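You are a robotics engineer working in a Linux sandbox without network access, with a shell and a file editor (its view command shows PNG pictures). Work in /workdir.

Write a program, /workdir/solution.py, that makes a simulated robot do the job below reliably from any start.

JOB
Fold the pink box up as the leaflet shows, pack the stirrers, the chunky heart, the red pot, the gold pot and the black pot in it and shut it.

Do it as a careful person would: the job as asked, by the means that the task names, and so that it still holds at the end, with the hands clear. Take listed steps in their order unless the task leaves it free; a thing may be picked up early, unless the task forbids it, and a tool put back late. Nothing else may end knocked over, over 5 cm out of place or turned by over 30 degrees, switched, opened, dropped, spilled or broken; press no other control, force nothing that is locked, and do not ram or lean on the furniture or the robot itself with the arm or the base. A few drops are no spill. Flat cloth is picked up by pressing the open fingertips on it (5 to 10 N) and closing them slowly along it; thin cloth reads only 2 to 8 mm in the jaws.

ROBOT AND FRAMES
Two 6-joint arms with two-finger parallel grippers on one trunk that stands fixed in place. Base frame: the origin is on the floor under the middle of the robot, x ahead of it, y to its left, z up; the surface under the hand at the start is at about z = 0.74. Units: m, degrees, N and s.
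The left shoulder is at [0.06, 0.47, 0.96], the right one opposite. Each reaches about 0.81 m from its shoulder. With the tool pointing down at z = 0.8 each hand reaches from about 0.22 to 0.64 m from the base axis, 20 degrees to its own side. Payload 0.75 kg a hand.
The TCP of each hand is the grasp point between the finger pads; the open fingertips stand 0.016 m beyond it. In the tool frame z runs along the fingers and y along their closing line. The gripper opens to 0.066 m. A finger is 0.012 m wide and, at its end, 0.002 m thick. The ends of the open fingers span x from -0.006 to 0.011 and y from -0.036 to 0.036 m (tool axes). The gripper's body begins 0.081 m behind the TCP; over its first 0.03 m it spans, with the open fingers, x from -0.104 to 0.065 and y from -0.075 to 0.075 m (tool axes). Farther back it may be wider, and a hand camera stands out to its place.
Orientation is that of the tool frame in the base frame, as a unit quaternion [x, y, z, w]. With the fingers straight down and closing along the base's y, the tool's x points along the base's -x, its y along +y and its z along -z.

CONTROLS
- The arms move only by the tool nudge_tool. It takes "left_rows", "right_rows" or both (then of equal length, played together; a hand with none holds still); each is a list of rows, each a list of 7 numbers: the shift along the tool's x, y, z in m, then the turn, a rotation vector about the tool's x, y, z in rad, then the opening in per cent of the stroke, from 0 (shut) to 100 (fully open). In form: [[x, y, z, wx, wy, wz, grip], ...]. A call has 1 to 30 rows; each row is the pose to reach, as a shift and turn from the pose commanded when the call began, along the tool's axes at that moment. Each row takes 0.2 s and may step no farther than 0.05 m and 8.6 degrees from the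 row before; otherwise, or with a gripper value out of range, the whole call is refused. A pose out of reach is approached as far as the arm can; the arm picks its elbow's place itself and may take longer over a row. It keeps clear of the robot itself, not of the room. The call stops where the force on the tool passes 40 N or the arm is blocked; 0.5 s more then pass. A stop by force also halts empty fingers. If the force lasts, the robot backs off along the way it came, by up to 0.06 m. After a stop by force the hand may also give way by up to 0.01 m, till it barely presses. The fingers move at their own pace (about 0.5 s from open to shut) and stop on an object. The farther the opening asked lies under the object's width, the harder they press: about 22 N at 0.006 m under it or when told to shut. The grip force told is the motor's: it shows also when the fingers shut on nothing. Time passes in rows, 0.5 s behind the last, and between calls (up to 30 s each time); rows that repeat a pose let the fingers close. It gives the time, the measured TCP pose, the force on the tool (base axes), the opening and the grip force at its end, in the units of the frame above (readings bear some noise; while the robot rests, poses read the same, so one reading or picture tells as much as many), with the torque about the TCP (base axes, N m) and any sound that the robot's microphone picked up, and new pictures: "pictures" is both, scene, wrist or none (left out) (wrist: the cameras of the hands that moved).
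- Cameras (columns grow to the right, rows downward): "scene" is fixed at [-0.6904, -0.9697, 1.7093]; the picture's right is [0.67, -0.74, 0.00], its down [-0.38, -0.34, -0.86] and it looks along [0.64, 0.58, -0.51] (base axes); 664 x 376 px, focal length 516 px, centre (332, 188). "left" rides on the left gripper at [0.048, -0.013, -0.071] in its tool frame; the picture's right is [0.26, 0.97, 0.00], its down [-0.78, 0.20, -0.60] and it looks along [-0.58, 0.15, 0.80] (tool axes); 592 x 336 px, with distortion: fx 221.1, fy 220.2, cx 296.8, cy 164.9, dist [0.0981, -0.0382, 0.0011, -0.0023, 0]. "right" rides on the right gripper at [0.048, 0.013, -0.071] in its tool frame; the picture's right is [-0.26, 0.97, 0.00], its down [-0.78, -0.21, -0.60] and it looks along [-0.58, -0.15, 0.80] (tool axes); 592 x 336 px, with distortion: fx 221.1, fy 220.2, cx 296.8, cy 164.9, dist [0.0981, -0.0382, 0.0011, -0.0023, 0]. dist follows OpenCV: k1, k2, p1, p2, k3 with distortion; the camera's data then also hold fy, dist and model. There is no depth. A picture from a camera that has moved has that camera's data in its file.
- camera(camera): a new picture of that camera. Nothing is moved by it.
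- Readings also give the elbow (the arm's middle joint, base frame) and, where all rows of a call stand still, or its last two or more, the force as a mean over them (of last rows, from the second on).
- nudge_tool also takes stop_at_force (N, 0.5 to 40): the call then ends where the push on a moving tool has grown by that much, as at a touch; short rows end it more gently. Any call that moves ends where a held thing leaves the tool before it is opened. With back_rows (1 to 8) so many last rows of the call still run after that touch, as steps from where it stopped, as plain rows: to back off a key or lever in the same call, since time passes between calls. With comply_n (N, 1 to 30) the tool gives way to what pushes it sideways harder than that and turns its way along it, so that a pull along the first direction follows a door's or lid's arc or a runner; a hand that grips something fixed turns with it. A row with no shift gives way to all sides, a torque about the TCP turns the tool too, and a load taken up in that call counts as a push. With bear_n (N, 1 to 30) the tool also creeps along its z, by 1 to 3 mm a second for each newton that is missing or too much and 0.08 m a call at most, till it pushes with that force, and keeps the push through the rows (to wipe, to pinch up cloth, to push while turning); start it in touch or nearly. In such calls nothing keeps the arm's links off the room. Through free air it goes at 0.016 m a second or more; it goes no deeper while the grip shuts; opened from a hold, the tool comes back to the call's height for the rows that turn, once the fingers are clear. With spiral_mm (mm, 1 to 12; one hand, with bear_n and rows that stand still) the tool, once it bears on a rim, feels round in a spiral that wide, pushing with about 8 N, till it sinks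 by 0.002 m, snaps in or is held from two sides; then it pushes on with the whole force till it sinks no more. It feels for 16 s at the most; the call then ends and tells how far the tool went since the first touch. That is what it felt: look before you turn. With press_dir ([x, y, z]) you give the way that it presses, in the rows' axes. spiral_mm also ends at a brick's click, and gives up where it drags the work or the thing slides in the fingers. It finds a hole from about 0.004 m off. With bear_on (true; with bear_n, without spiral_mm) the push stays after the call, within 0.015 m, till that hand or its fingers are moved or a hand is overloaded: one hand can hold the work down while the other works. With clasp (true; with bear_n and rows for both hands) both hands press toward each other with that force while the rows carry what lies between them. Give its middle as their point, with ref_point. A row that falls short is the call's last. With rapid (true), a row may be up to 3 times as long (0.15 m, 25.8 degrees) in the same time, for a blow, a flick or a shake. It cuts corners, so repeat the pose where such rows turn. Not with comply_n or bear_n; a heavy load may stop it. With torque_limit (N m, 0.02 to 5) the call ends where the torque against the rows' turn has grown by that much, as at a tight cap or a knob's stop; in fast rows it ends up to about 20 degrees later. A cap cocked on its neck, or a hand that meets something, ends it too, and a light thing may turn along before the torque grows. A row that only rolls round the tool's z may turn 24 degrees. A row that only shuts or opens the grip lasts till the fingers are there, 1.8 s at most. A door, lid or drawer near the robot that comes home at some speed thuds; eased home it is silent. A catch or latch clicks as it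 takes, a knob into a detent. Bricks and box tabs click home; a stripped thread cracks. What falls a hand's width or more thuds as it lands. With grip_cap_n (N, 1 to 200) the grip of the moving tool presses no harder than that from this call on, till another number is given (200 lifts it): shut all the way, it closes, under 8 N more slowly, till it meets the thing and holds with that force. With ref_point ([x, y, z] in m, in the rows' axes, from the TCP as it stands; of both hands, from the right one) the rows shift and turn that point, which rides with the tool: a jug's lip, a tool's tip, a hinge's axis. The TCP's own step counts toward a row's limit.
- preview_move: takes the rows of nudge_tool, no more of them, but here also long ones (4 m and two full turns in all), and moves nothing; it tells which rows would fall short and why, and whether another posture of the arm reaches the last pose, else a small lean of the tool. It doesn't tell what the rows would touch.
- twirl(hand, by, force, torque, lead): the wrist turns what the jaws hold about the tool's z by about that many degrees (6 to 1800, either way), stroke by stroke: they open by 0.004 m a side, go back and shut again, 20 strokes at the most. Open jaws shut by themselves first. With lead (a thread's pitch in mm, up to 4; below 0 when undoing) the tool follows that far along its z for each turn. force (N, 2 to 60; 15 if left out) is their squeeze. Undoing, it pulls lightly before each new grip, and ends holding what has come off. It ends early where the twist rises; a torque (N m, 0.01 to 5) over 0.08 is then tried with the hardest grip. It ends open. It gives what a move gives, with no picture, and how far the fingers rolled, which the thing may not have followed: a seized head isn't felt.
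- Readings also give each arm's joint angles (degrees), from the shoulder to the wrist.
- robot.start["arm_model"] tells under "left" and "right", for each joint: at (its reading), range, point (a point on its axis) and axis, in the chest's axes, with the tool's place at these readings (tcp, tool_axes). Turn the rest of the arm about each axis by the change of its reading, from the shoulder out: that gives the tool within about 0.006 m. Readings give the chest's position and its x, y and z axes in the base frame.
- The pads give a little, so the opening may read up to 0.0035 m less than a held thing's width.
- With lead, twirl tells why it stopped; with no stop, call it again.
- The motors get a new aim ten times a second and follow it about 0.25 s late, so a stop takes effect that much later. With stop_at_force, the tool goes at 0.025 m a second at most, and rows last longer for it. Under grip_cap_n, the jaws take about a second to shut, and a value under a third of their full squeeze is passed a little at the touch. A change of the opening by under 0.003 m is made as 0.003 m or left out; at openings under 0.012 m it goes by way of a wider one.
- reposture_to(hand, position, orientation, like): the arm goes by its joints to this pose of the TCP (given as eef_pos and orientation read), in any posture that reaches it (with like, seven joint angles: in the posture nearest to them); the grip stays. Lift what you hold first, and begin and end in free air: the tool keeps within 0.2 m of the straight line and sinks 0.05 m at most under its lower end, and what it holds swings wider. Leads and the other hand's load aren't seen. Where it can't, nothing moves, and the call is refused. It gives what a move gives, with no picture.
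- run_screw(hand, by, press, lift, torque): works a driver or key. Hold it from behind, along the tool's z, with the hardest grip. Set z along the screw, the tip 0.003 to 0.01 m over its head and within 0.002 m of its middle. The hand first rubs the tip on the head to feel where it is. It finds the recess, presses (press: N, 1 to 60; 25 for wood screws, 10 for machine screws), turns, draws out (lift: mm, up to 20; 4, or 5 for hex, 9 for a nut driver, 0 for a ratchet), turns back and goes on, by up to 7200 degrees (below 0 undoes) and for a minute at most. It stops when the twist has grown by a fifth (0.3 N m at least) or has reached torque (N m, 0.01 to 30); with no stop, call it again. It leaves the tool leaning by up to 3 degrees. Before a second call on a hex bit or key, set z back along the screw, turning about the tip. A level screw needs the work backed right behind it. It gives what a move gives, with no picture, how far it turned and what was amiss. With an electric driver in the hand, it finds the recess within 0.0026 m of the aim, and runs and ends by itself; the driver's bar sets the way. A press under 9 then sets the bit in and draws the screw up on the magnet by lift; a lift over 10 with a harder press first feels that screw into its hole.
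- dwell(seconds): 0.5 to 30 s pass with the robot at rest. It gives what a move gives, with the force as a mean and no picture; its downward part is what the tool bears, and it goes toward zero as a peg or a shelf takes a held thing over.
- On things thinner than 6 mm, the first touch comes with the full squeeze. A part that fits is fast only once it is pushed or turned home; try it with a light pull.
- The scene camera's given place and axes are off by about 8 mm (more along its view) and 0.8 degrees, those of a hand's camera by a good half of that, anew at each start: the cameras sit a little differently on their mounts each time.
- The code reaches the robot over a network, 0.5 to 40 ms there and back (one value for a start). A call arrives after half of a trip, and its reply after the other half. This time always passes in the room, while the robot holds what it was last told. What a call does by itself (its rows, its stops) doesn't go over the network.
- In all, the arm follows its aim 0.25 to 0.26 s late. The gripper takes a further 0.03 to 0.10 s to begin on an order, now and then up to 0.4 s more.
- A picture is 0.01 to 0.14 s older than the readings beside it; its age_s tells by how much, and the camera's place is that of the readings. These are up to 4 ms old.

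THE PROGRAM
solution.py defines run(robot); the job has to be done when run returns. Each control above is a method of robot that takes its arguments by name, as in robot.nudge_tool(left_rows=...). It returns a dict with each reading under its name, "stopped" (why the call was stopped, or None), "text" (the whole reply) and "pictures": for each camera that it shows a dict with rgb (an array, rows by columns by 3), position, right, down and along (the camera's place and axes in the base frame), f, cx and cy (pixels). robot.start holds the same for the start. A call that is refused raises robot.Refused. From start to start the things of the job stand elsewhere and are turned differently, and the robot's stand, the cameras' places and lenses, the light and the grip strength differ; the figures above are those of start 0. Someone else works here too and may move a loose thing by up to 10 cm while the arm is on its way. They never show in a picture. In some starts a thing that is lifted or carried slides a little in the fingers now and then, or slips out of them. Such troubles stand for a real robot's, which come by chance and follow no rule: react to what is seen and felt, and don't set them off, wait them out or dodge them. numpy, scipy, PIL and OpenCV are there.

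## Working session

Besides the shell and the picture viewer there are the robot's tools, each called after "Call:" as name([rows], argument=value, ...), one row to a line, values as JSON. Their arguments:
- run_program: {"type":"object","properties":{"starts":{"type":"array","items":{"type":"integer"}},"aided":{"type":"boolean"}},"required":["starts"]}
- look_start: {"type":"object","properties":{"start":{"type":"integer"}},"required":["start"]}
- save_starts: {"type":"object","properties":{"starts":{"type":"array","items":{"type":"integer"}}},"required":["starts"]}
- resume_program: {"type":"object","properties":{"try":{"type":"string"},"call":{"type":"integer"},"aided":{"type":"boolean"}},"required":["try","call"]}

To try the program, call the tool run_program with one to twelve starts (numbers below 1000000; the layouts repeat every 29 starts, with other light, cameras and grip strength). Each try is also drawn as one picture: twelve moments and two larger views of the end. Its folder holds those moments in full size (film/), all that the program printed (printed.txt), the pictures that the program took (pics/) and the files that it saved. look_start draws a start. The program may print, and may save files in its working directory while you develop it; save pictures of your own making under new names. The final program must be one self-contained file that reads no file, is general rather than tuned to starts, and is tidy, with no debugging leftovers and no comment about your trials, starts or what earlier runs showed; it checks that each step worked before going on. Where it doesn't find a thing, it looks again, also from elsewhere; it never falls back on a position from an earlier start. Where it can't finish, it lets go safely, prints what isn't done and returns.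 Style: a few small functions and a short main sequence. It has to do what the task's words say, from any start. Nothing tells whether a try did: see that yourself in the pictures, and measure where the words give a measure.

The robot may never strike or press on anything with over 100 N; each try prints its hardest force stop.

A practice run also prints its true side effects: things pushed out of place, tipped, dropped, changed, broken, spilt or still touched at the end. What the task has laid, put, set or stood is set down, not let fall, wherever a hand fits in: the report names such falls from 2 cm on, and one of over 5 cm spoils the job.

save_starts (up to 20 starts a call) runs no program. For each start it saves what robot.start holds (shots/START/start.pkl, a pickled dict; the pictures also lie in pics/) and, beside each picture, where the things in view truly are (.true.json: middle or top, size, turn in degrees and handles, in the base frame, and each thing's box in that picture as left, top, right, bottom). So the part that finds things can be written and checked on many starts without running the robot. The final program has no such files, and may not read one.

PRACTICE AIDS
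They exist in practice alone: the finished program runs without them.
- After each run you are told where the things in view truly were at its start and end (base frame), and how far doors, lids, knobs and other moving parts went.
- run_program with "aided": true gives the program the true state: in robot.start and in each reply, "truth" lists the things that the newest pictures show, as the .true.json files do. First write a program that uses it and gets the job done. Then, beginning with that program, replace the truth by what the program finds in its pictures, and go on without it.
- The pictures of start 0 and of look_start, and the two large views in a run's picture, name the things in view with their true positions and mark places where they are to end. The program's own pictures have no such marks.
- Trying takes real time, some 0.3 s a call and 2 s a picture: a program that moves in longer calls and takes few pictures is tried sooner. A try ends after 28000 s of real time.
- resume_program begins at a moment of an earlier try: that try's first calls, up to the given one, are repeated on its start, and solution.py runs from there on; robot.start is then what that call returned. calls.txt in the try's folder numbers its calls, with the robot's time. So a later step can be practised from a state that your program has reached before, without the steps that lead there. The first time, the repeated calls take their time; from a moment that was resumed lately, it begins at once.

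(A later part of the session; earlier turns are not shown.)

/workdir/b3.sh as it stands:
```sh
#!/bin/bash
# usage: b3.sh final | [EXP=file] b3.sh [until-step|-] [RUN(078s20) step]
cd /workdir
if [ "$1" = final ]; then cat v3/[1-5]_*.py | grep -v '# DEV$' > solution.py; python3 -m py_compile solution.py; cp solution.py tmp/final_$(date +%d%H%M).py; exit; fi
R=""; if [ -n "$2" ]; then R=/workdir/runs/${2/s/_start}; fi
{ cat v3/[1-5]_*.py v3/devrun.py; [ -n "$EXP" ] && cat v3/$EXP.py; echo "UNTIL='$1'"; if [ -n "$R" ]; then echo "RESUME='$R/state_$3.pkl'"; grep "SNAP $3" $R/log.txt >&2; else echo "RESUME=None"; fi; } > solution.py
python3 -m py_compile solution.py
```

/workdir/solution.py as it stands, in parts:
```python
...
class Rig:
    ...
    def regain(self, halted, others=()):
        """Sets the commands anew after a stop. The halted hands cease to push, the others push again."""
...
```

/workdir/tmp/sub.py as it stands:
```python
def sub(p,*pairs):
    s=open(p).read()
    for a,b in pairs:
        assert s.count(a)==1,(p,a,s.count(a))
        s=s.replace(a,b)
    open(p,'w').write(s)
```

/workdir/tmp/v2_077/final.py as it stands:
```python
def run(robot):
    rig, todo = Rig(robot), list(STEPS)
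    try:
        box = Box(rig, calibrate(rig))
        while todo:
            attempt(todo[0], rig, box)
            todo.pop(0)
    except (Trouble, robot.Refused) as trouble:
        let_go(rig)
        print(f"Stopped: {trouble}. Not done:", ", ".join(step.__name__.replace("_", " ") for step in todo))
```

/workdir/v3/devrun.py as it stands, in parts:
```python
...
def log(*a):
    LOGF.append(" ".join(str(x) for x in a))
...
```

```bash
cd /workdir && sed -n 1230,1600p solution.py
```

```text
            return
    raise Trouble("the back wall does not come up")


# ------------------------------------------------------------------------------------------------ the things to pack

def arc(x, y, radius, start, end):
    return [(x + radius * np.cos(a), y + radius * np.sin(a)) for a in np.radians(np.arange(start, end + 1, 15))]


class Thing:
    """A thing's look, its grips and its berth in the box, given in mm and degrees.

    It shows its colours, the last one in its middle, between the heights of `band`, and looks the same after a turn
    by `period`. A grip is (x, y, azimuth, roll). The berth is a spot with the hand's lean and azimuth there."""

    def __init__(self, name, colours, outline, band, period, width, grips, berth):
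        self.name, self.colours, self.period = name, colours, period
        self.outline, self.band, self.width = np.array(outline) / 1000, np.array(band) / 1000, width / 1000
        self.grips = [(np.array([x, y]) / 1000, *np.radians([azimuth, roll])) for x, y, azimuth, roll in grips]
        self.spot, (self.lean, self.facing) = np.array(berth[:2]) / 1000, berth[2:]
        rim = np.vstack([np.linspace(a, b, int(np.linalg.norm(b - a) / 0.005) + 1, endpoint=False)
                         for a, b in zip(self.outline, np.roll(self.outline, -1, 0))])
        self.cloud = np.vstack([np.c_[rim * size, np.full(len(rim), self.band[1] * level)]
                                for size, level in ((1, 0.6), (1, 1), (0.5, 1))])

    def stencil(self, yaw, cell):
        """Weights that give 1 on a map of its footprint and 0 on an even one."""
        half = int((np.linalg.norm(self.outline, axis=1).max() + 0.007) / cell)
        inside = np.zeros((2 * half + 1,) * 2, np.uint8)
        corners = self.outline @ rz(yaw)[:2, :2].T / cell + half
        cv2.fillPoly(inside, [np.round(corners * 16).astype(np.int32)], 1, shift=4)
        ring = (ndimage.distance_transform_edt(inside == 0) * cell < 0.0061) & (inside == 0)
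        return (inside / inside.sum() - ring / ring.sum()).astype(np.float32) / 2


def pot(colour, berth):
    grips = [(0, 0, azimuth, 0) for azimuth in range(0, 360, 15)]
    return Thing(f"{colour} pot", [colour], arc(0, 0, 17.3, 0, 345), (20, 31), 0, 35, grips, berth)


THINGS = [Thing("stirrers", ["wood", "teal"], mirrored([(56.5, -10), (56.5, 10)]), (0, 17), 180, 20,
                [(0, 0, azimuth, roll) for azimuth in (0, 180) for roll in (0, -12, 12, -24, 24)], (52, -6, 23, 75)),
          Thing("chunky heart", ["wood"], [(0, -24.7), *arc(11.2, 8.8, 15.8, -45, 120), *arc(-11.2, 8.8, 15.8, 45, 225)],
                (0, 18), 360, 47, [(s * 5.6, 3.2, azimuth - s * 45, 0) for s in (1, -1) for azimuth in (0, 180)],
                (-48, 33, 34, 121)),
          pot("red", (14, 50, 24, 120)), pot("gold", (-42, -42, 13, 90)), pot("black", (4, -3, 21, 130))]


def coloured(view, colours, vivid):
    """+1 where the picture has one of the colours, at least so vivid, -1 elsewhere and 0 where the fingers hide it."""
    r, g, b = np.moveaxis(cv2.GaussianBlur(view.pic["rgb"].astype(np.float32), (0, 0), 0.7), 2, 0)
    value = np.maximum(r, np.maximum(g, b)) + 5
    warm, yellow = (r - g) / value, (g - b) / value
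    masks = {"red": warm > 0.55 * vivid,
             "gold": (yellow > 0.38 * vivid) & (warm > 0.15 * vivid),
             "black": (value * vivid < 0.55 * np.median(value[view.free > 0])) & (np.abs(warm) < 0.25),
             "wood": (yellow > 0.14 * vivid) & (yellow < 0.45) & (warm > 0) & (warm < 0.33),
             "teal": warm < -0.35}
    return view.free * (2 * np.any([masks[colour] for colour in colours], 0).astype(np.float32) - 1)


def locate(view, thing, near, span, vivid=1.0):
    """How well, up to 1, and where within `span` of a guess the thing's footprint suits the picture best."""
    whole, middle = coloured(view, thing.colours, vivid), coloured(view, thing.colours[-1:], vivid)
    camera, fine_turns = view.camera(), range(-8, 9, 2) if thing.period else [0]
    for cell, reach, turns in ((0.002, span, range(0, thing.period + 1, 10)), (0.0007, 0.005, fine_turns)):
        count = int((reach + 0.066) / cell)
        ys, xs = cell * np.mgrid[-count:count + 1, -count:count + 1]
        layers = [apply(near, np.stack([xs, ys, np.full_like(xs, z)], -1)) for z in thing.band]
        footprint = np.minimum(*[sample(whole, view.pixels(camera, pts)) * view.shows(camera, pts) for pts in layers])
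        weight = (0.8 + 0.2 * sample(middle, view.pixels(camera, layers[1]))) * (np.maximum(abs(xs), abs(ys)) <= reach)
        options = []
        for yaw in np.radians(turns):
            scores = weight * cv2.filter2D(footprint, -1, thing.stencil(yaw, cell), borderType=cv2.BORDER_CONSTANT)
            options.append((scores.max(), slid(near, [xs.flat[scores.argmax()], ys.flat[scores.argmax()], yaw])))
        score, near = best(options)
    return score, near


# ----------------------------------------------------------------------------------------------------------- packing

CARRY = 0.07
STAND_EDGE = np.array([0.17, 0.833])
# spots that together give the left hand's camera a view of all that it reaches of the table
LOOKOUTS = [(0.38, 0.17), (0.53, 0.2), (0.37, 0.33), (0.33, 0.04), (0.5, 0.06),
            (0.52, 0.38), (0.27, 0.2), (0.38, -0.08), (0.62, 0.25), (0.3, 0.45)]


def seek(rig, thing, places):
    """Looks for a thing where it was last and then all over the table, noting the place of every thing that is seen."""
    arm, likeliest = rig.left, (0.4, None)
    lookouts = [(x, y, 0) for x, y in LOOKOUTS]
    if thing in places:
        x, y = places.pop(thing)[:2, 3]
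        lookouts[:0] = (x, y, 0), (x, y, -50)
    for x, y, turn in lookouts:
        way = [x, y, TABLE] - SHOULDER[arm.hand]
        rig.swing(arm, viewpoint(arm, [x, y, TABLE], np.degrees(np.arctan2(way[1], way[0])) + turn, 8, 0, 0.3), gap=STROKE)
        view = rig.look(arm)
        seen = {other: locate(view, other, flat(x, y, 0), 0.18) for other in THINGS}
        places.update({other: place for other, (score, place) in seen.items() if score > 0.66})
        if thing in places:
            return places[thing]
        likeliest = best([likeliest, seen[thing]])
    if likeliest[1] is None:
        raise Trouble(f"the {thing.name} cannot be found")
    return places.setdefault(thing, likeliest[1])


def hand_cloud(gap):
    """Points on the fingers' edges, on their rail and under the camera, in the tool's frame."""
    root = [(-0.023, 0, -0.05), (0.023, 0, -0.05), (0.023, 0.029, -0.05), (-0.023, 0.029, -0.05)]
    finger = np.linspace(FINGER[:4], root, 15).reshape(-1, 3) + Y * gap / 2
    rail = np.mgrid[-0.02:0.021:0.02, -0.075:0.076:0.015, -0.081:-0.08].reshape(3, -1).T
    camera = np.mgrid[0.035:0.066:0.01, -0.035:0.011:0.009, -0.072:-0.07].reshape(3, -1).T
    return np.vstack([finger, finger * [1, -1, 1], rail, camera])


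def gets_to(arm, T, gap):
    """Whether the arm reaches a pose with ease and with the hand clear of the robot's stand."""
    if not arm.at_ease(T):
        return False
    pts = apply(fk(arm.hand, arm.motors(T)), hand_cloud(gap))
    return np.hypot(*np.maximum(pts[:, ::2] - STAND_EDGE, 0).T).min() > 0.016


def grasp_at(thing, lean, spot, azimuth, roll=0.0):
    """The hand on a thing that stands on a spot, with the camera on the side of the wrist."""
    way, height = rz(azimuth)[:, 0], thing.band[1]
    middle, pointing = pose(rotmat(roll * way), [*spot, height / 2 + 0.008 * abs(roll)]), slant(way, lean)
    return hand_at(middle, pointing * (0.3 * height - 0.001), pointing, np.cross(Z, way))


def room(obstacles, poses, cloud):
    """The clearance of a cloud of points at each pose, as far as it matters."""
    return obstacles.query([apply(T, cloud) for T in poses], distance_upper_bound=0.01)[0].min(1).clip(0, 0.009)


def grip_options(arm, obstacles, thing, place, lean):
    """The grips in the thing's frame that the arm gets to, rated by their clearance, the wrist's ease and their roll."""
    options, gap = [], thing.width + 0.022
    for grip in (grasp_at(thing, lean, *grip) for grip in thing.grips):
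        take = place @ grip
        if gets_to(arm, take, gap) and arm.reaches(raised(take, CARRY)):
            q = arm.motors(take)
            ease = min(q[4], 0.6) - 0.1 * abs(q[3]) - 0.1 * abs(q[5])
            options.append((room(obstacles, [take], hand_cloud(gap))[0] + 0.005 * ease - 0.04 * abs(take[2, 1]), grip))
    return options


def put_options(arm, obstacles, box, thing, grip, lean):
    """The hand's poses in the box that the arm reaches, rated by their clearance and their nearness to the berth."""
    spots, options = thing.spot + 0.008 * np.mgrid[-14:15, -9:10].reshape(2, -1).T, []
    spots = spots[(np.abs(spots) < [0.075, 0.066]).all(1)]
    cloud = np.vstack([hand_cloud(thing.width + 0.006), apply(inv(grip), thing.cloud)])
    for turn in (0, -20, 20):
        puts = [raised(grasp_at(thing, lean, spot, np.radians(thing.facing + turn)), CARD) for spot in spots]
        scores = room(obstacles, [box.place @ put for put in puts], cloud[apply(puts[0], cloud)[:, 2] > 0.012])
        scores -= 0.15 * np.linalg.norm(spots - thing.spot, axis=1) + 5e-5 * abs(turn)
        chosen = next((i for i in np.argsort(-scores) if arm.at_ease(box.place @ puts[i])), None)
        if chosen is not None:
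            options.append((scores[chosen], puts[chosen]))
    return options


def plan(arm, box, thing, places):
    """The grip in the thing's frame and the hand's pose in the box that best keep clear of the walls and the others."""
    others = [apply(place, other.cloud) for other, place in places.items() if other is not thing]
    obstacles, options = cKDTree(np.vstack([apply(box.place, surface(box.angles, 0.004)), *others])), []
    for lean in range(10 + (thing.lean - 10) % 7, 42, 7):
        grips = grip_options(arm, obstacles, thing, places[thing], lean)
        if grips:
            merit, grip = best(grips)
            options += [(score + 0.5 * merit - 1e-4 * abs(lean - thing.lean), grip, put)
                        for score, put in put_options(arm, obstacles, box, thing, grip, lean)]
    if not options:
        raise Trouble(f"the {thing.name} cannot be reached")
    return best(options)[1:]


def pick(rig, thing, place, grip, trusted):
    """Takes a thing up after a close look, which may fail if its place is trusted; tells whether it is in the fingers."""
    arm = rig.left
    close = arm.within_reach(place @ grip @ pose(p=-0.09 * Z))
    rig.swing(arm, close if gets_to(arm, close, STROKE) else raised(close, 0.035), gap=STROKE)
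    view = rig.look(arm)
    score, now = best([locate(view, thing, place, 0.03, vivid) for vivid in (1, 0.65)])
    if score < 0.45 and trusted:
        score, now = 1, place
    take, (distance, turn) = now @ grip, apart(now, place)
    if score < 0.45 or distance > 0.018 or turn > 0.3 or not arm.reaches(take):
        return False
    rig.swing(arm, raised(take, 0.035), gap=thing.width + 0.022)
    rig.go(arm, take, speed=0.01)
    rig.go(arm, take, take, gap=0, grip_cap_n=200)
    if abs(arm.gap - thing.width) < 0.007:
        return rig.go(arm, raised(take, CARRY), speed=0.015)
    rig.go(arm, take, gap=STROKE)
    rig.go(arm, raised(take, CARRY))
    return False


def put_in(rig, thing, grip, put):
    """Carries what the left hand holds just over the walls and sets it down; gives up where it slips out."""
    arm, underside = rig.left, apply(inv(grip), np.c_[thing.outline, np.zeros(len(thing.outline))])
    way = [raised(T, TABLE + CARRY - apply(T, underside)[:, 2].min()) for T in arm.way_to(raised(put, CARRY))]
    if rig.go(arm, *way, speed=0.018) and rig.go(arm, raised(put, 0.015), speed=0.012):
        rig.go(arm, put, put, speed=0.005)
    rig.go(arm, arm.aim, gap=arm.gap + 0.008)
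    rig.go(arm, arm.within_reach(raised(arm.aim, 0.09)), speed=0.015)


def pack_one(rig, box, thing, places):
    """Puts a thing in the box, again and again till it is seen there."""
    for attempt in range(8):
        frame = box.look(rig.left, FRONT_VIEW)
        place = seek(rig, thing, places)
        if (np.abs(apply(inv(box.place), place[:3, 3])[:2]) < [0.09, 0.078]).all():
            return
        grip, put = plan(rig.left, box, thing, places)
        if pick(rig, thing, place, grip, trusted=attempt > 1):
            put_in(rig, thing, grip, frame @ put)
            places[thing] = laid_flat(rig.left.aim @ inv(grip))
    raise Trouble(f"the {thing.name} cannot be put in the box")


def pack_things(rig, box):
    places = {}
    for thing in THINGS:
        if thing not in places:
            seek(rig, thing, places)
    for thing in THINGS:
        pack_one(rig, box, thing, places)
    rig.park(rig.left)


# -------------------------------------------------------------------------------------------------- shutting the lid

# the back wall's and the lid's angle, how far up the lid the right hand pushes, and the hand's lean
LID_PATH = [(55, 0, 0.14, 58), (75, 3, 0.13, 52), (88, 12, 0.125, 50), (89, 20, 0.113, 48), (89, 30, 0.1, 47),
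            (89, 45, 0.066, 40), (89, 52, 0.058, 37), (89, 62, 0.06, 35), (89, 67, 0.06, 33)]


def behind_lid(frame, back, lid, along, lean, out=0.002):
    """The open right hand with one finger on the lid and the other behind the back wall."""
    return hand_at(frame, [0, *on_lid(back, lid, along, out)], slant(-Y, lean), -Y, STROKE / 2)


def before_box(frame, y, z):
    """The shut left hand, pointing at the box from the front."""
    return hand_at(frame, [0, y - 0.002, z], slant(Y, 42), -Y)


def lid_states(*states):
    return [{"back wall": back, "lid": lid, "lid flap": flap} for back, lid, flap in states]


def lower_lid(rig, box, frame):
    """The right hand brings the lid two thirds of the way down, while the left one keeps the box from sliding."""
    left, right = rig.arms
    front = box.look(left, FRONT_VIEW)
    rig.swing(left, before_box(front, -0.12, 0.1), gap=0)
    rig.go(left, before_box(front, -0.11, 0.042))
    rig.go(left, before_box(front, -0.092, 0.042), speed=0.005)
    back, lid = box.angles["back wall"], box.angles.get("lid", 0)
    path = [step for step in LID_PATH[:-1] if step[0] + step[1] > back + lid + 10] + LID_PATH[-1:]
    along, lean = path[0][2] + 0.01, path[0][3] + 2
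    rig.swing(right, behind_lid(frame, back, lid, along + 0.05, lean, 0.025), gap=STROKE)
    rig.go(right, behind_lid(frame, back, lid, along, lean, 0.02))
    rig.go(right, *[behind_lid(frame, *step) for step in [(back, lid, along, lean), *path]], speed=0.005)
    rig.go(left, before_box(front, -0.13, 0.06), before_box(front, -0.15, 0.12))
    box.angles.update({"back wall": 90, "lid": 61})


def tuck_flap(rig, box, frame, more):
    """The left hand pushes the flap in behind the front wall while the lid goes down; tells whether it is in."""
    def at(lid, flap, along, out=0.0012):
        return before_box(front, *on_lid(90, lid, along, out, flap))

    def push(lid, flap, force):
        return force * front[:3, :3] @ rx(np.radians(90 + lid + flap))[:, 2]

    left, right = rig.arms
    front = box.look(left, FLAP_VIEW, *lid_states(*[(90, lid, box.angles["lid flap"]) for lid in (52, 61, 70)]))
    start, rest = box.angles["back wall"] + box.angles["lid"] - 90, box.angles["lid flap"]
    rig.swing(left, at(start, rest, 0.032, 0.04), gap=0)
    rig.go(left, at(start, rest, 0.032, 0.013))
    rig.go(left, *[at(start + 1, flap, 0.032) for flap in np.linspace(rest, 85, 4)], speed=0.004, push=push(start, 85, 3))
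    steps = [(start + 3, 103, 0.031, 32), (70, 112 + more, 0.03, 30), (75, 114 + more, 0.028, 28), (80, 111 + more, 0.024, 26)]
    rig.move({left: [at(lid, flap, along) for lid, flap, along, _ in steps],
              right: [behind_lid(frame, 89, lid + 4, 0.06, lean) for lid, _, _, lean in steps]},
             pushes={left: push(80, 100, 5)}, speed=0.005)
    rig.go(left, before_box(front, -0.1, 0.07), push=0 * Z, speed=0.01)
    rig.go(left, before_box(front, -0.14, 0.11))
    box.look(left, FLAP_VIEW, *lid_states((88, 83, 92), (90, 74, 89), (88, 82, 60), (88, 88, 88)))
    y, z = on_lid(box.angles["back wall"], box.angles["lid"], PANELS["lid flap"].width, flap=box.angles["lid flap"])
    return y > -0.084 and z < 0.05


def get_flap_in(rig, box, frame):
    """Tucks the flap in; where it lands on the front wall, the lid is let up and the flap bent further."""
    for more in (0, 6, 12):
        if tuck_flap(rig, box, frame, more):
            return
        rig.go(rig.right, behind_lid(frame, *LID_PATH[-1]), speed=0.004)
        box.angles["lid flap"] = 60
    raise Trouble("the lid's flap does not go in")


def press_lid(rig, box, frame):
    """The left hand presses the lid home and holds it till its creases have set."""
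    left, right = rig.arms
    rig.swing(left, before_box(box.place, -0.06, 0.115), gap=0)
    rig.go(left, before_box(box.place, -0.06, 0.054), speed=0.004, push=-5 * Z)
    rig.press(left, -10 * Z)
    rig.wait(9)
    rig.go(right, *[raised(shifted(right.aim, back * frame[:3, 1]), up) for back, up in ((0.006, 0.006), (0.02, 0.16))])
    unpin(rig, left)


def shut_lid(rig, box):
    for _ in range(3):
        states = (box.angles["back wall"], box.angles.get("lid", 0)), (55, 35), (55, 55)
        guesses = [{"back wall": back + more, "lid": lid} for more in (-7, 0, 7) for back, lid in states]
        frame = box.look(rig.right, LID_VIEW, *guesses)
        lower_lid(rig, box, frame)
        get_flap_in(rig, box, frame)
        press_lid(rig, box, frame)
        rig.park(rig.right)
        box.look(rig.left, FLAP_VIEW, *lid_states((88, 94, 85), (88, 83, 92), (88, 70, 65), (88, 55, 60), (55, 55, 60)))
        if box.angles["back wall"] + box.angles["lid"] > 176:
            rig.park(rig.left)
            return
    raise Trouble("the lid does not stay shut")


# ----------------------------------------------------------------------------------------------------------- the job

STEPS = [raise_sides, fold_ears, raise_front, roll_inner_wall, crease_lid, raise_back, pack_things, shut_lid]


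def let_go(rig):
    """Sets down what is carried, opens the fingers and takes both hands away."""
    for arm in rig.arms[::-1]:
        with suppress(Trouble, rig.robot.Refused):
            if arm.squeeze > 5 and arm.gap > 0.015 and arm.aim[2, 3] > TABLE + CARRY:
                rig.go(arm, raised(arm.aim, TABLE + 0.02 - arm.aim[2, 3]), speed=0.005, stop_at_force=15)
            rig.go(arm, arm.aim, arm.aim, gap=min(STROKE, arm.gap + 0.012), push=0 * Z)
            rig.park(arm)


def carry_out(step, rig, box):
    """Does a step; after trouble it begins once more with free hands."""
    try:
        step(rig, box)
    except Trouble:
        let_go(rig)
        step(rig, box)


def run(robot):
    rig, todo = Rig(robot), list(STEPS)
    try:
        box = Box(rig, calibrate(rig))
        while todo:
            carry_out(todo[0], rig, box)
            todo.pop(0)
    except (Trouble, robot.Refused) as trouble:
        let_go(rig)
        print(f"Stopped, as {trouble}. Not done:", ", ".join(step.__name__.replace("_", " ") for step in todo))
```

```bash
cd /workdir && cat tmp/sub.py | head -20; tail -32 v3/5_shut.py; cat v3/devrun.py | head -112; awk 'length>125' solution.py; ls runs/078_start108 runs/078_start108/film | head -40; tail -5 runs/078_start108/calls.txt
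```

```text
def sub(p,*pairs):
    s=open(p).read()
    for a,b in pairs:
        assert s.count(a)==1,(p,a,s.count(a))
        s=s.replace(a,b)
    open(p,'w').write(s)


def let_go(rig):
    """Sets down what is carried, opens the fingers and takes both hands away."""
    for arm in rig.arms[::-1]:
        with suppress(Trouble, rig.robot.Refused):
            if arm.squeeze > 5 and arm.gap > 0.015 and arm.aim[2, 3] > TABLE + CARRY:
                rig.go(arm, raised(arm.aim, TABLE + 0.02 - arm.aim[2, 3]), speed=0.005, stop_at_force=15)
            rig.go(arm, arm.aim, arm.aim, gap=min(STROKE, arm.gap + 0.012), push=0 * Z)
            rig.park(arm)


def carry_out(step, rig, box):
    """Does a step; after trouble it begins once more with free hands."""
    try:
        step(rig, box)
    except Trouble:
        log("RETRY", traceback.format_exc()[-300:])  # DEV
        let_go(rig)
        step(rig, box)


def run(robot):
    rig, todo = Rig(robot), list(STEPS)
    try:
        box = Box(rig, calibrate(rig))
        while todo:
            carry_out(todo[0], rig, box)
            todo.pop(0)
    except (Trouble, robot.Refused) as trouble:
        let_go(rig)
        print(f"Stopped, as {trouble}. Not done:", ", ".join(step.__name__.replace("_", " ") for step in todo))

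# ---------------------------------------------------------------- DEV
import os, traceback, time, pickle
LOGF = []
def log(*a):
    LOGF.append(" ".join(str(x) for x in a))
np.set_printoptions(precision=4, suppress=True, linewidth=200)
TRUTH = {}
class Proxy:
    def __init__(s, robot, n=0):
        s.robot, s.n, s.start, s.Refused, s.last, s.hist, s.short = robot, n, robot.start, robot.Refused, robot.start, [], 0
    def __getattr__(s, name):
        def f(**kw):
            s.n += 1
            r = s.last = getattr(s.robot, name)(**kw)
            TRUTH.update({x["name"].replace("pink box ", ""): x for x in r.get("truth") or []})
            if r.get("stopped"): log("STOP", s.n, r["stopped"][:90])
            if "out of reach" in r["text"]:
                s.short += 1; log("SHORT", s.n, [l[:150] for l in r["text"].split("\n") if "out of reach" in l])
            if r.get("heard"): log("HEARD", s.n, r["heard"])
            s.hist.append((s.n, name, {k: v for k, v in r.items() if k != "pictures"}))
            return r
        return f
def short(n): return "".join(w[0] for w in n.split()).upper()
LAST = {}
def changes():
    out = []
    for k, x in sorted(TRUTH.items()):
        if "now" in x and abs(x["now"] - LAST.get(k, 0)) > 2.5:
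            LAST[k] = x["now"]; out.append(f"{short(k)}={x['now']:.0f}")
    return " ".join(out)
def planar(T): return np.array([T[0, 3], T[1, 3], np.arctan2(T[1, 0], T[0, 0]) % (2 * np.pi)])
def tru(rig, tag="", minor=False):
    b = TRUTH.get("pink box")
    log(f"[{rig.robot.n}]", tag, changes(), f"t{b['tilt']}" if b and b["tilt"] else "")
MIDS = {"pink box": (0, 0), "right side": (122.2, 0), "left side": (-122.2, 0), "front wall": (0, -112), "back wall": (0, 112), "lid": (0, 219), "inner wall": (0, -169), "wall top": (0, -141),
        "right front ear": (122.9, -113), "left front ear": (-122.9, -113), "right back ear": (122.9, 113), "left back ear": (-122.9, 113)}
def true_box(rig):
    t = {x["name"].replace("pink box ", ""): x for x in rig.robot.last.get("truth") or []}
    b = t.get("pink box") or TRUTH.get("pink box")
    if b is None: return None
    ks = [k for k in MIDS if k in t and abs(t[k]["centre"][2] - 0.7412) < 0.002]
    if len(ks) < 3 or "lid" not in ks: return flat(*b["centre"][:2], np.radians(b["yaw"]))
    A = np.array([MIDS[k] for k in ks]) / 1e3; B = np.array([t[k]["centre"][:2] for k in ks])
    a, bb = (A - A.mean(0)) @ [1, 1j], (B - B.mean(0)) @ [1, 1j]
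    yaw = np.angle((bb * a.conj()).sum())
    return flat(*(B.mean(0) - rz(yaw)[:2, :2] @ A.mean(0)), yaw)
SHOTS = []
def keep(rig, v, tag, **more):
    SHOTS.append(dict(tag=tag, n=rig.robot.n, pic=v.pic, cam=v.camera(), truth=dict(TRUTH), box=true_box(rig), tools=[(a.tool(), a.gap) for a in rig.arms], hand=v.arm.hand if v.arm else "scene", **more))
def note(box, view, fit, guesses):
    rig = box.rig
    keep(rig, view, "box", place=box.place, angles=dict(box.angles), guesses=guesses)
    T = true_box(rig)
    e = "" if T is None else ((planar(fit.place) - planar(T)) * [1e3, 1e3, 57.3]).round().astype(int)
    bad = " ".join(f"{short(k)}:{a:.0f}/{TRUTH[k]['now']:.0f}" if k in TRUTH else f"{short(k)}:{a:.0f}" for k, a in fit.angles.items() if guesses and k in guesses[0] or k in TRUTH and abs(a - TRUTH[k]["now"]) > 6)
    changes()
    log(f"[{rig.robot.n}] #{len(SHOTS) - 1}{view.arm.hand[0] if view.arm else 's'} {fit.share:.2f}", (planar(fit.place) * [1e3, 1e3, 57.3]).round().astype(int), e, bad)
def noted(rig, view, thing, seen):
    keep(rig, view, "thing " + thing.name)
    out = []
    for t, (sc, T) in seen.items():
        x = TRUTH.get(t.name)
        if t is thing or sc > 0.66 and x and np.linalg.norm(T[:2, 3] - x["centre"][:2]) > 0.02:
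            e = "" if x is None else (((T[:2, 3] - x["centre"][:2]) * 1e3).round().astype(int), x["tilt"])
            out.append(f"{t.name[:4]} {sc:.2f} {(T[:2, 3] * 1e3).round().astype(int)} {e}".replace("array", ""))
    log(f"[{rig.robot.n}] #{len(SHOTS) - 1}", *out)
def snapshot(rig, box, name):
    robot, rig.robot = rig.robot, None
    pickle.dump((robot.n, rig, box, TRUTH), open(f"state_{name}.pkl", "wb"))
    rig.robot = robot
    log("== SNAP", name, robot.n)
def run(robot):
    import sys, types
    mod = sys.modules.setdefault(Arm.__module__, types.ModuleType(Arm.__module__))
    for k, v in list(globals().items()):
        if isinstance(v, type): setattr(mod, k, v)
    t0 = time.time()
    robot = Proxy(robot)
    try:
        names = [s.__name__ for s in STEPS]
        if RESUME:
            robot.n, rig, box, t = pickle.load(open(RESUME, "rb"))
            TRUTH.update(t); changes()
            rig.robot = robot
            for a in rig.arms: a.note(robot.start)
            rig.regain(rig.arms)
            first = names.index(RESUME.split("state_")[1][:-4])
        else:
            rig, first = Rig(robot), 0
            box = Box(rig, calibrate(rig))
        for step in STEPS[first:]:
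            snapshot(rig, box, step.__name__)
            if step.__name__ == UNTIL: break
            carry_out(step, rig, box)
        print("ended")
    except Exception:
        log(traceback.format_exc()[-900:]); print(traceback.format_exc()[-70:])
    log("real", round(time.time() - t0), "cpu", round(time.process_time()))
    open("log.txt", "w").write("\n".join(LOGF) + "\n")
    pickle.dump(robot.hist, open("hist.pkl", "wb")); pickle.dump(SHOTS, open("shots.pkl", "wb"))
def st(rig, frame, tag):
    l, r = rig.arms
    if "wall top" not in TRUTH: return
    T = {k: TRUTH[k]["now"] for k in ("front wall", "wall top", "inner wall", "left side", "right side")}
    log(f"[{rig.robot.n}]", tag, " ".join(f"{short(k)}{v:.0f}" for k, v in T.items()), "t", TRUTH["pink box"]["tilt"], "L", (l.tip(frame) * 1e3).round(), round(l.gap * 1e3, 1), l.squeeze, "R", (r.tip(frame) * 1e3).round(1), r.force[2])

def end(rig, box): pass
STEPS.append(end)
    """The right hand sets the near side wall almost upright, as a stop for the front wall, and presses the box down by it."""
    steps = [(start + 3, 103, 0.031, 32), (70, 112 + more, 0.03, 30), (75, 114 + more, 0.028, 28), (80, 111 + more, 0.024, 26)]
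runs/078_start108:
calls.txt
film
film.png
pics
printed.txt
solution.py

runs/078_start108/film:
00_0s.png
01_44s.png
02_85s.png
03_157s.png
04_230s.png
05_327s.png
06_462s.png
07_639s.png
08_842s.png
09_1039s.png
10_1221s.png
11_1396s.png
691 1388.0 s nudge_tool
692 1390.4 s nudge_tool
693 1390.4 s camera
694 1392.4 s nudge_tool
695 1396.2 s nudge_tool
```

```bash
cd /workdir && python3 - <<'E'
import sys; sys.path.insert(0,'tmp')
from sub import sub
sub('v3/5_shut.py',
('''takes both hands away."""
    for arm in rig.arms[::-1]:''','''takes both hands away."""
    rig.regain(rig.arms)
    for arm in rig.arms[::-1]:'''),
('''    except Trouble:
        log("RETRY"''','''    except (Trouble, rig.robot.Refused):
        log("RETRY"'''),
('''    except (Trouble, robot.Refused) as trouble:''','''    except Exception as trouble:'''),
('''print(f"Stopped, as {trouble}. Not done:",''','''print(f"Stopped: {trouble}. Not done:",'''),
('''    steps = [(start + 3, 103, 0.031, 32), (70, 112 + more, 0.03, 30), (75, 114 + more, 0.028, 28), (80, 111 + more, 0.024, 26)]''',
'''    steps = [(start + 3, 103, 0.031, 32), (70, 112 + more, 0.03, 30),
             (75, 114 + more, 0.028, 28), (80, 111 + more, 0.024, 26)]'''))
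sub('v3/3_fold.py',
('''"""The right hand sets the near side wall almost upright, as a stop for the front wall, and presses the box down by it."""''',
'''"""The right hand stands the near side wall up, as a stop for the front wall, and presses the box down by it."""'''))
E
./b3.sh final; grep -n "DEV\|log(" solution.py | head
```

```text
(no output)
```

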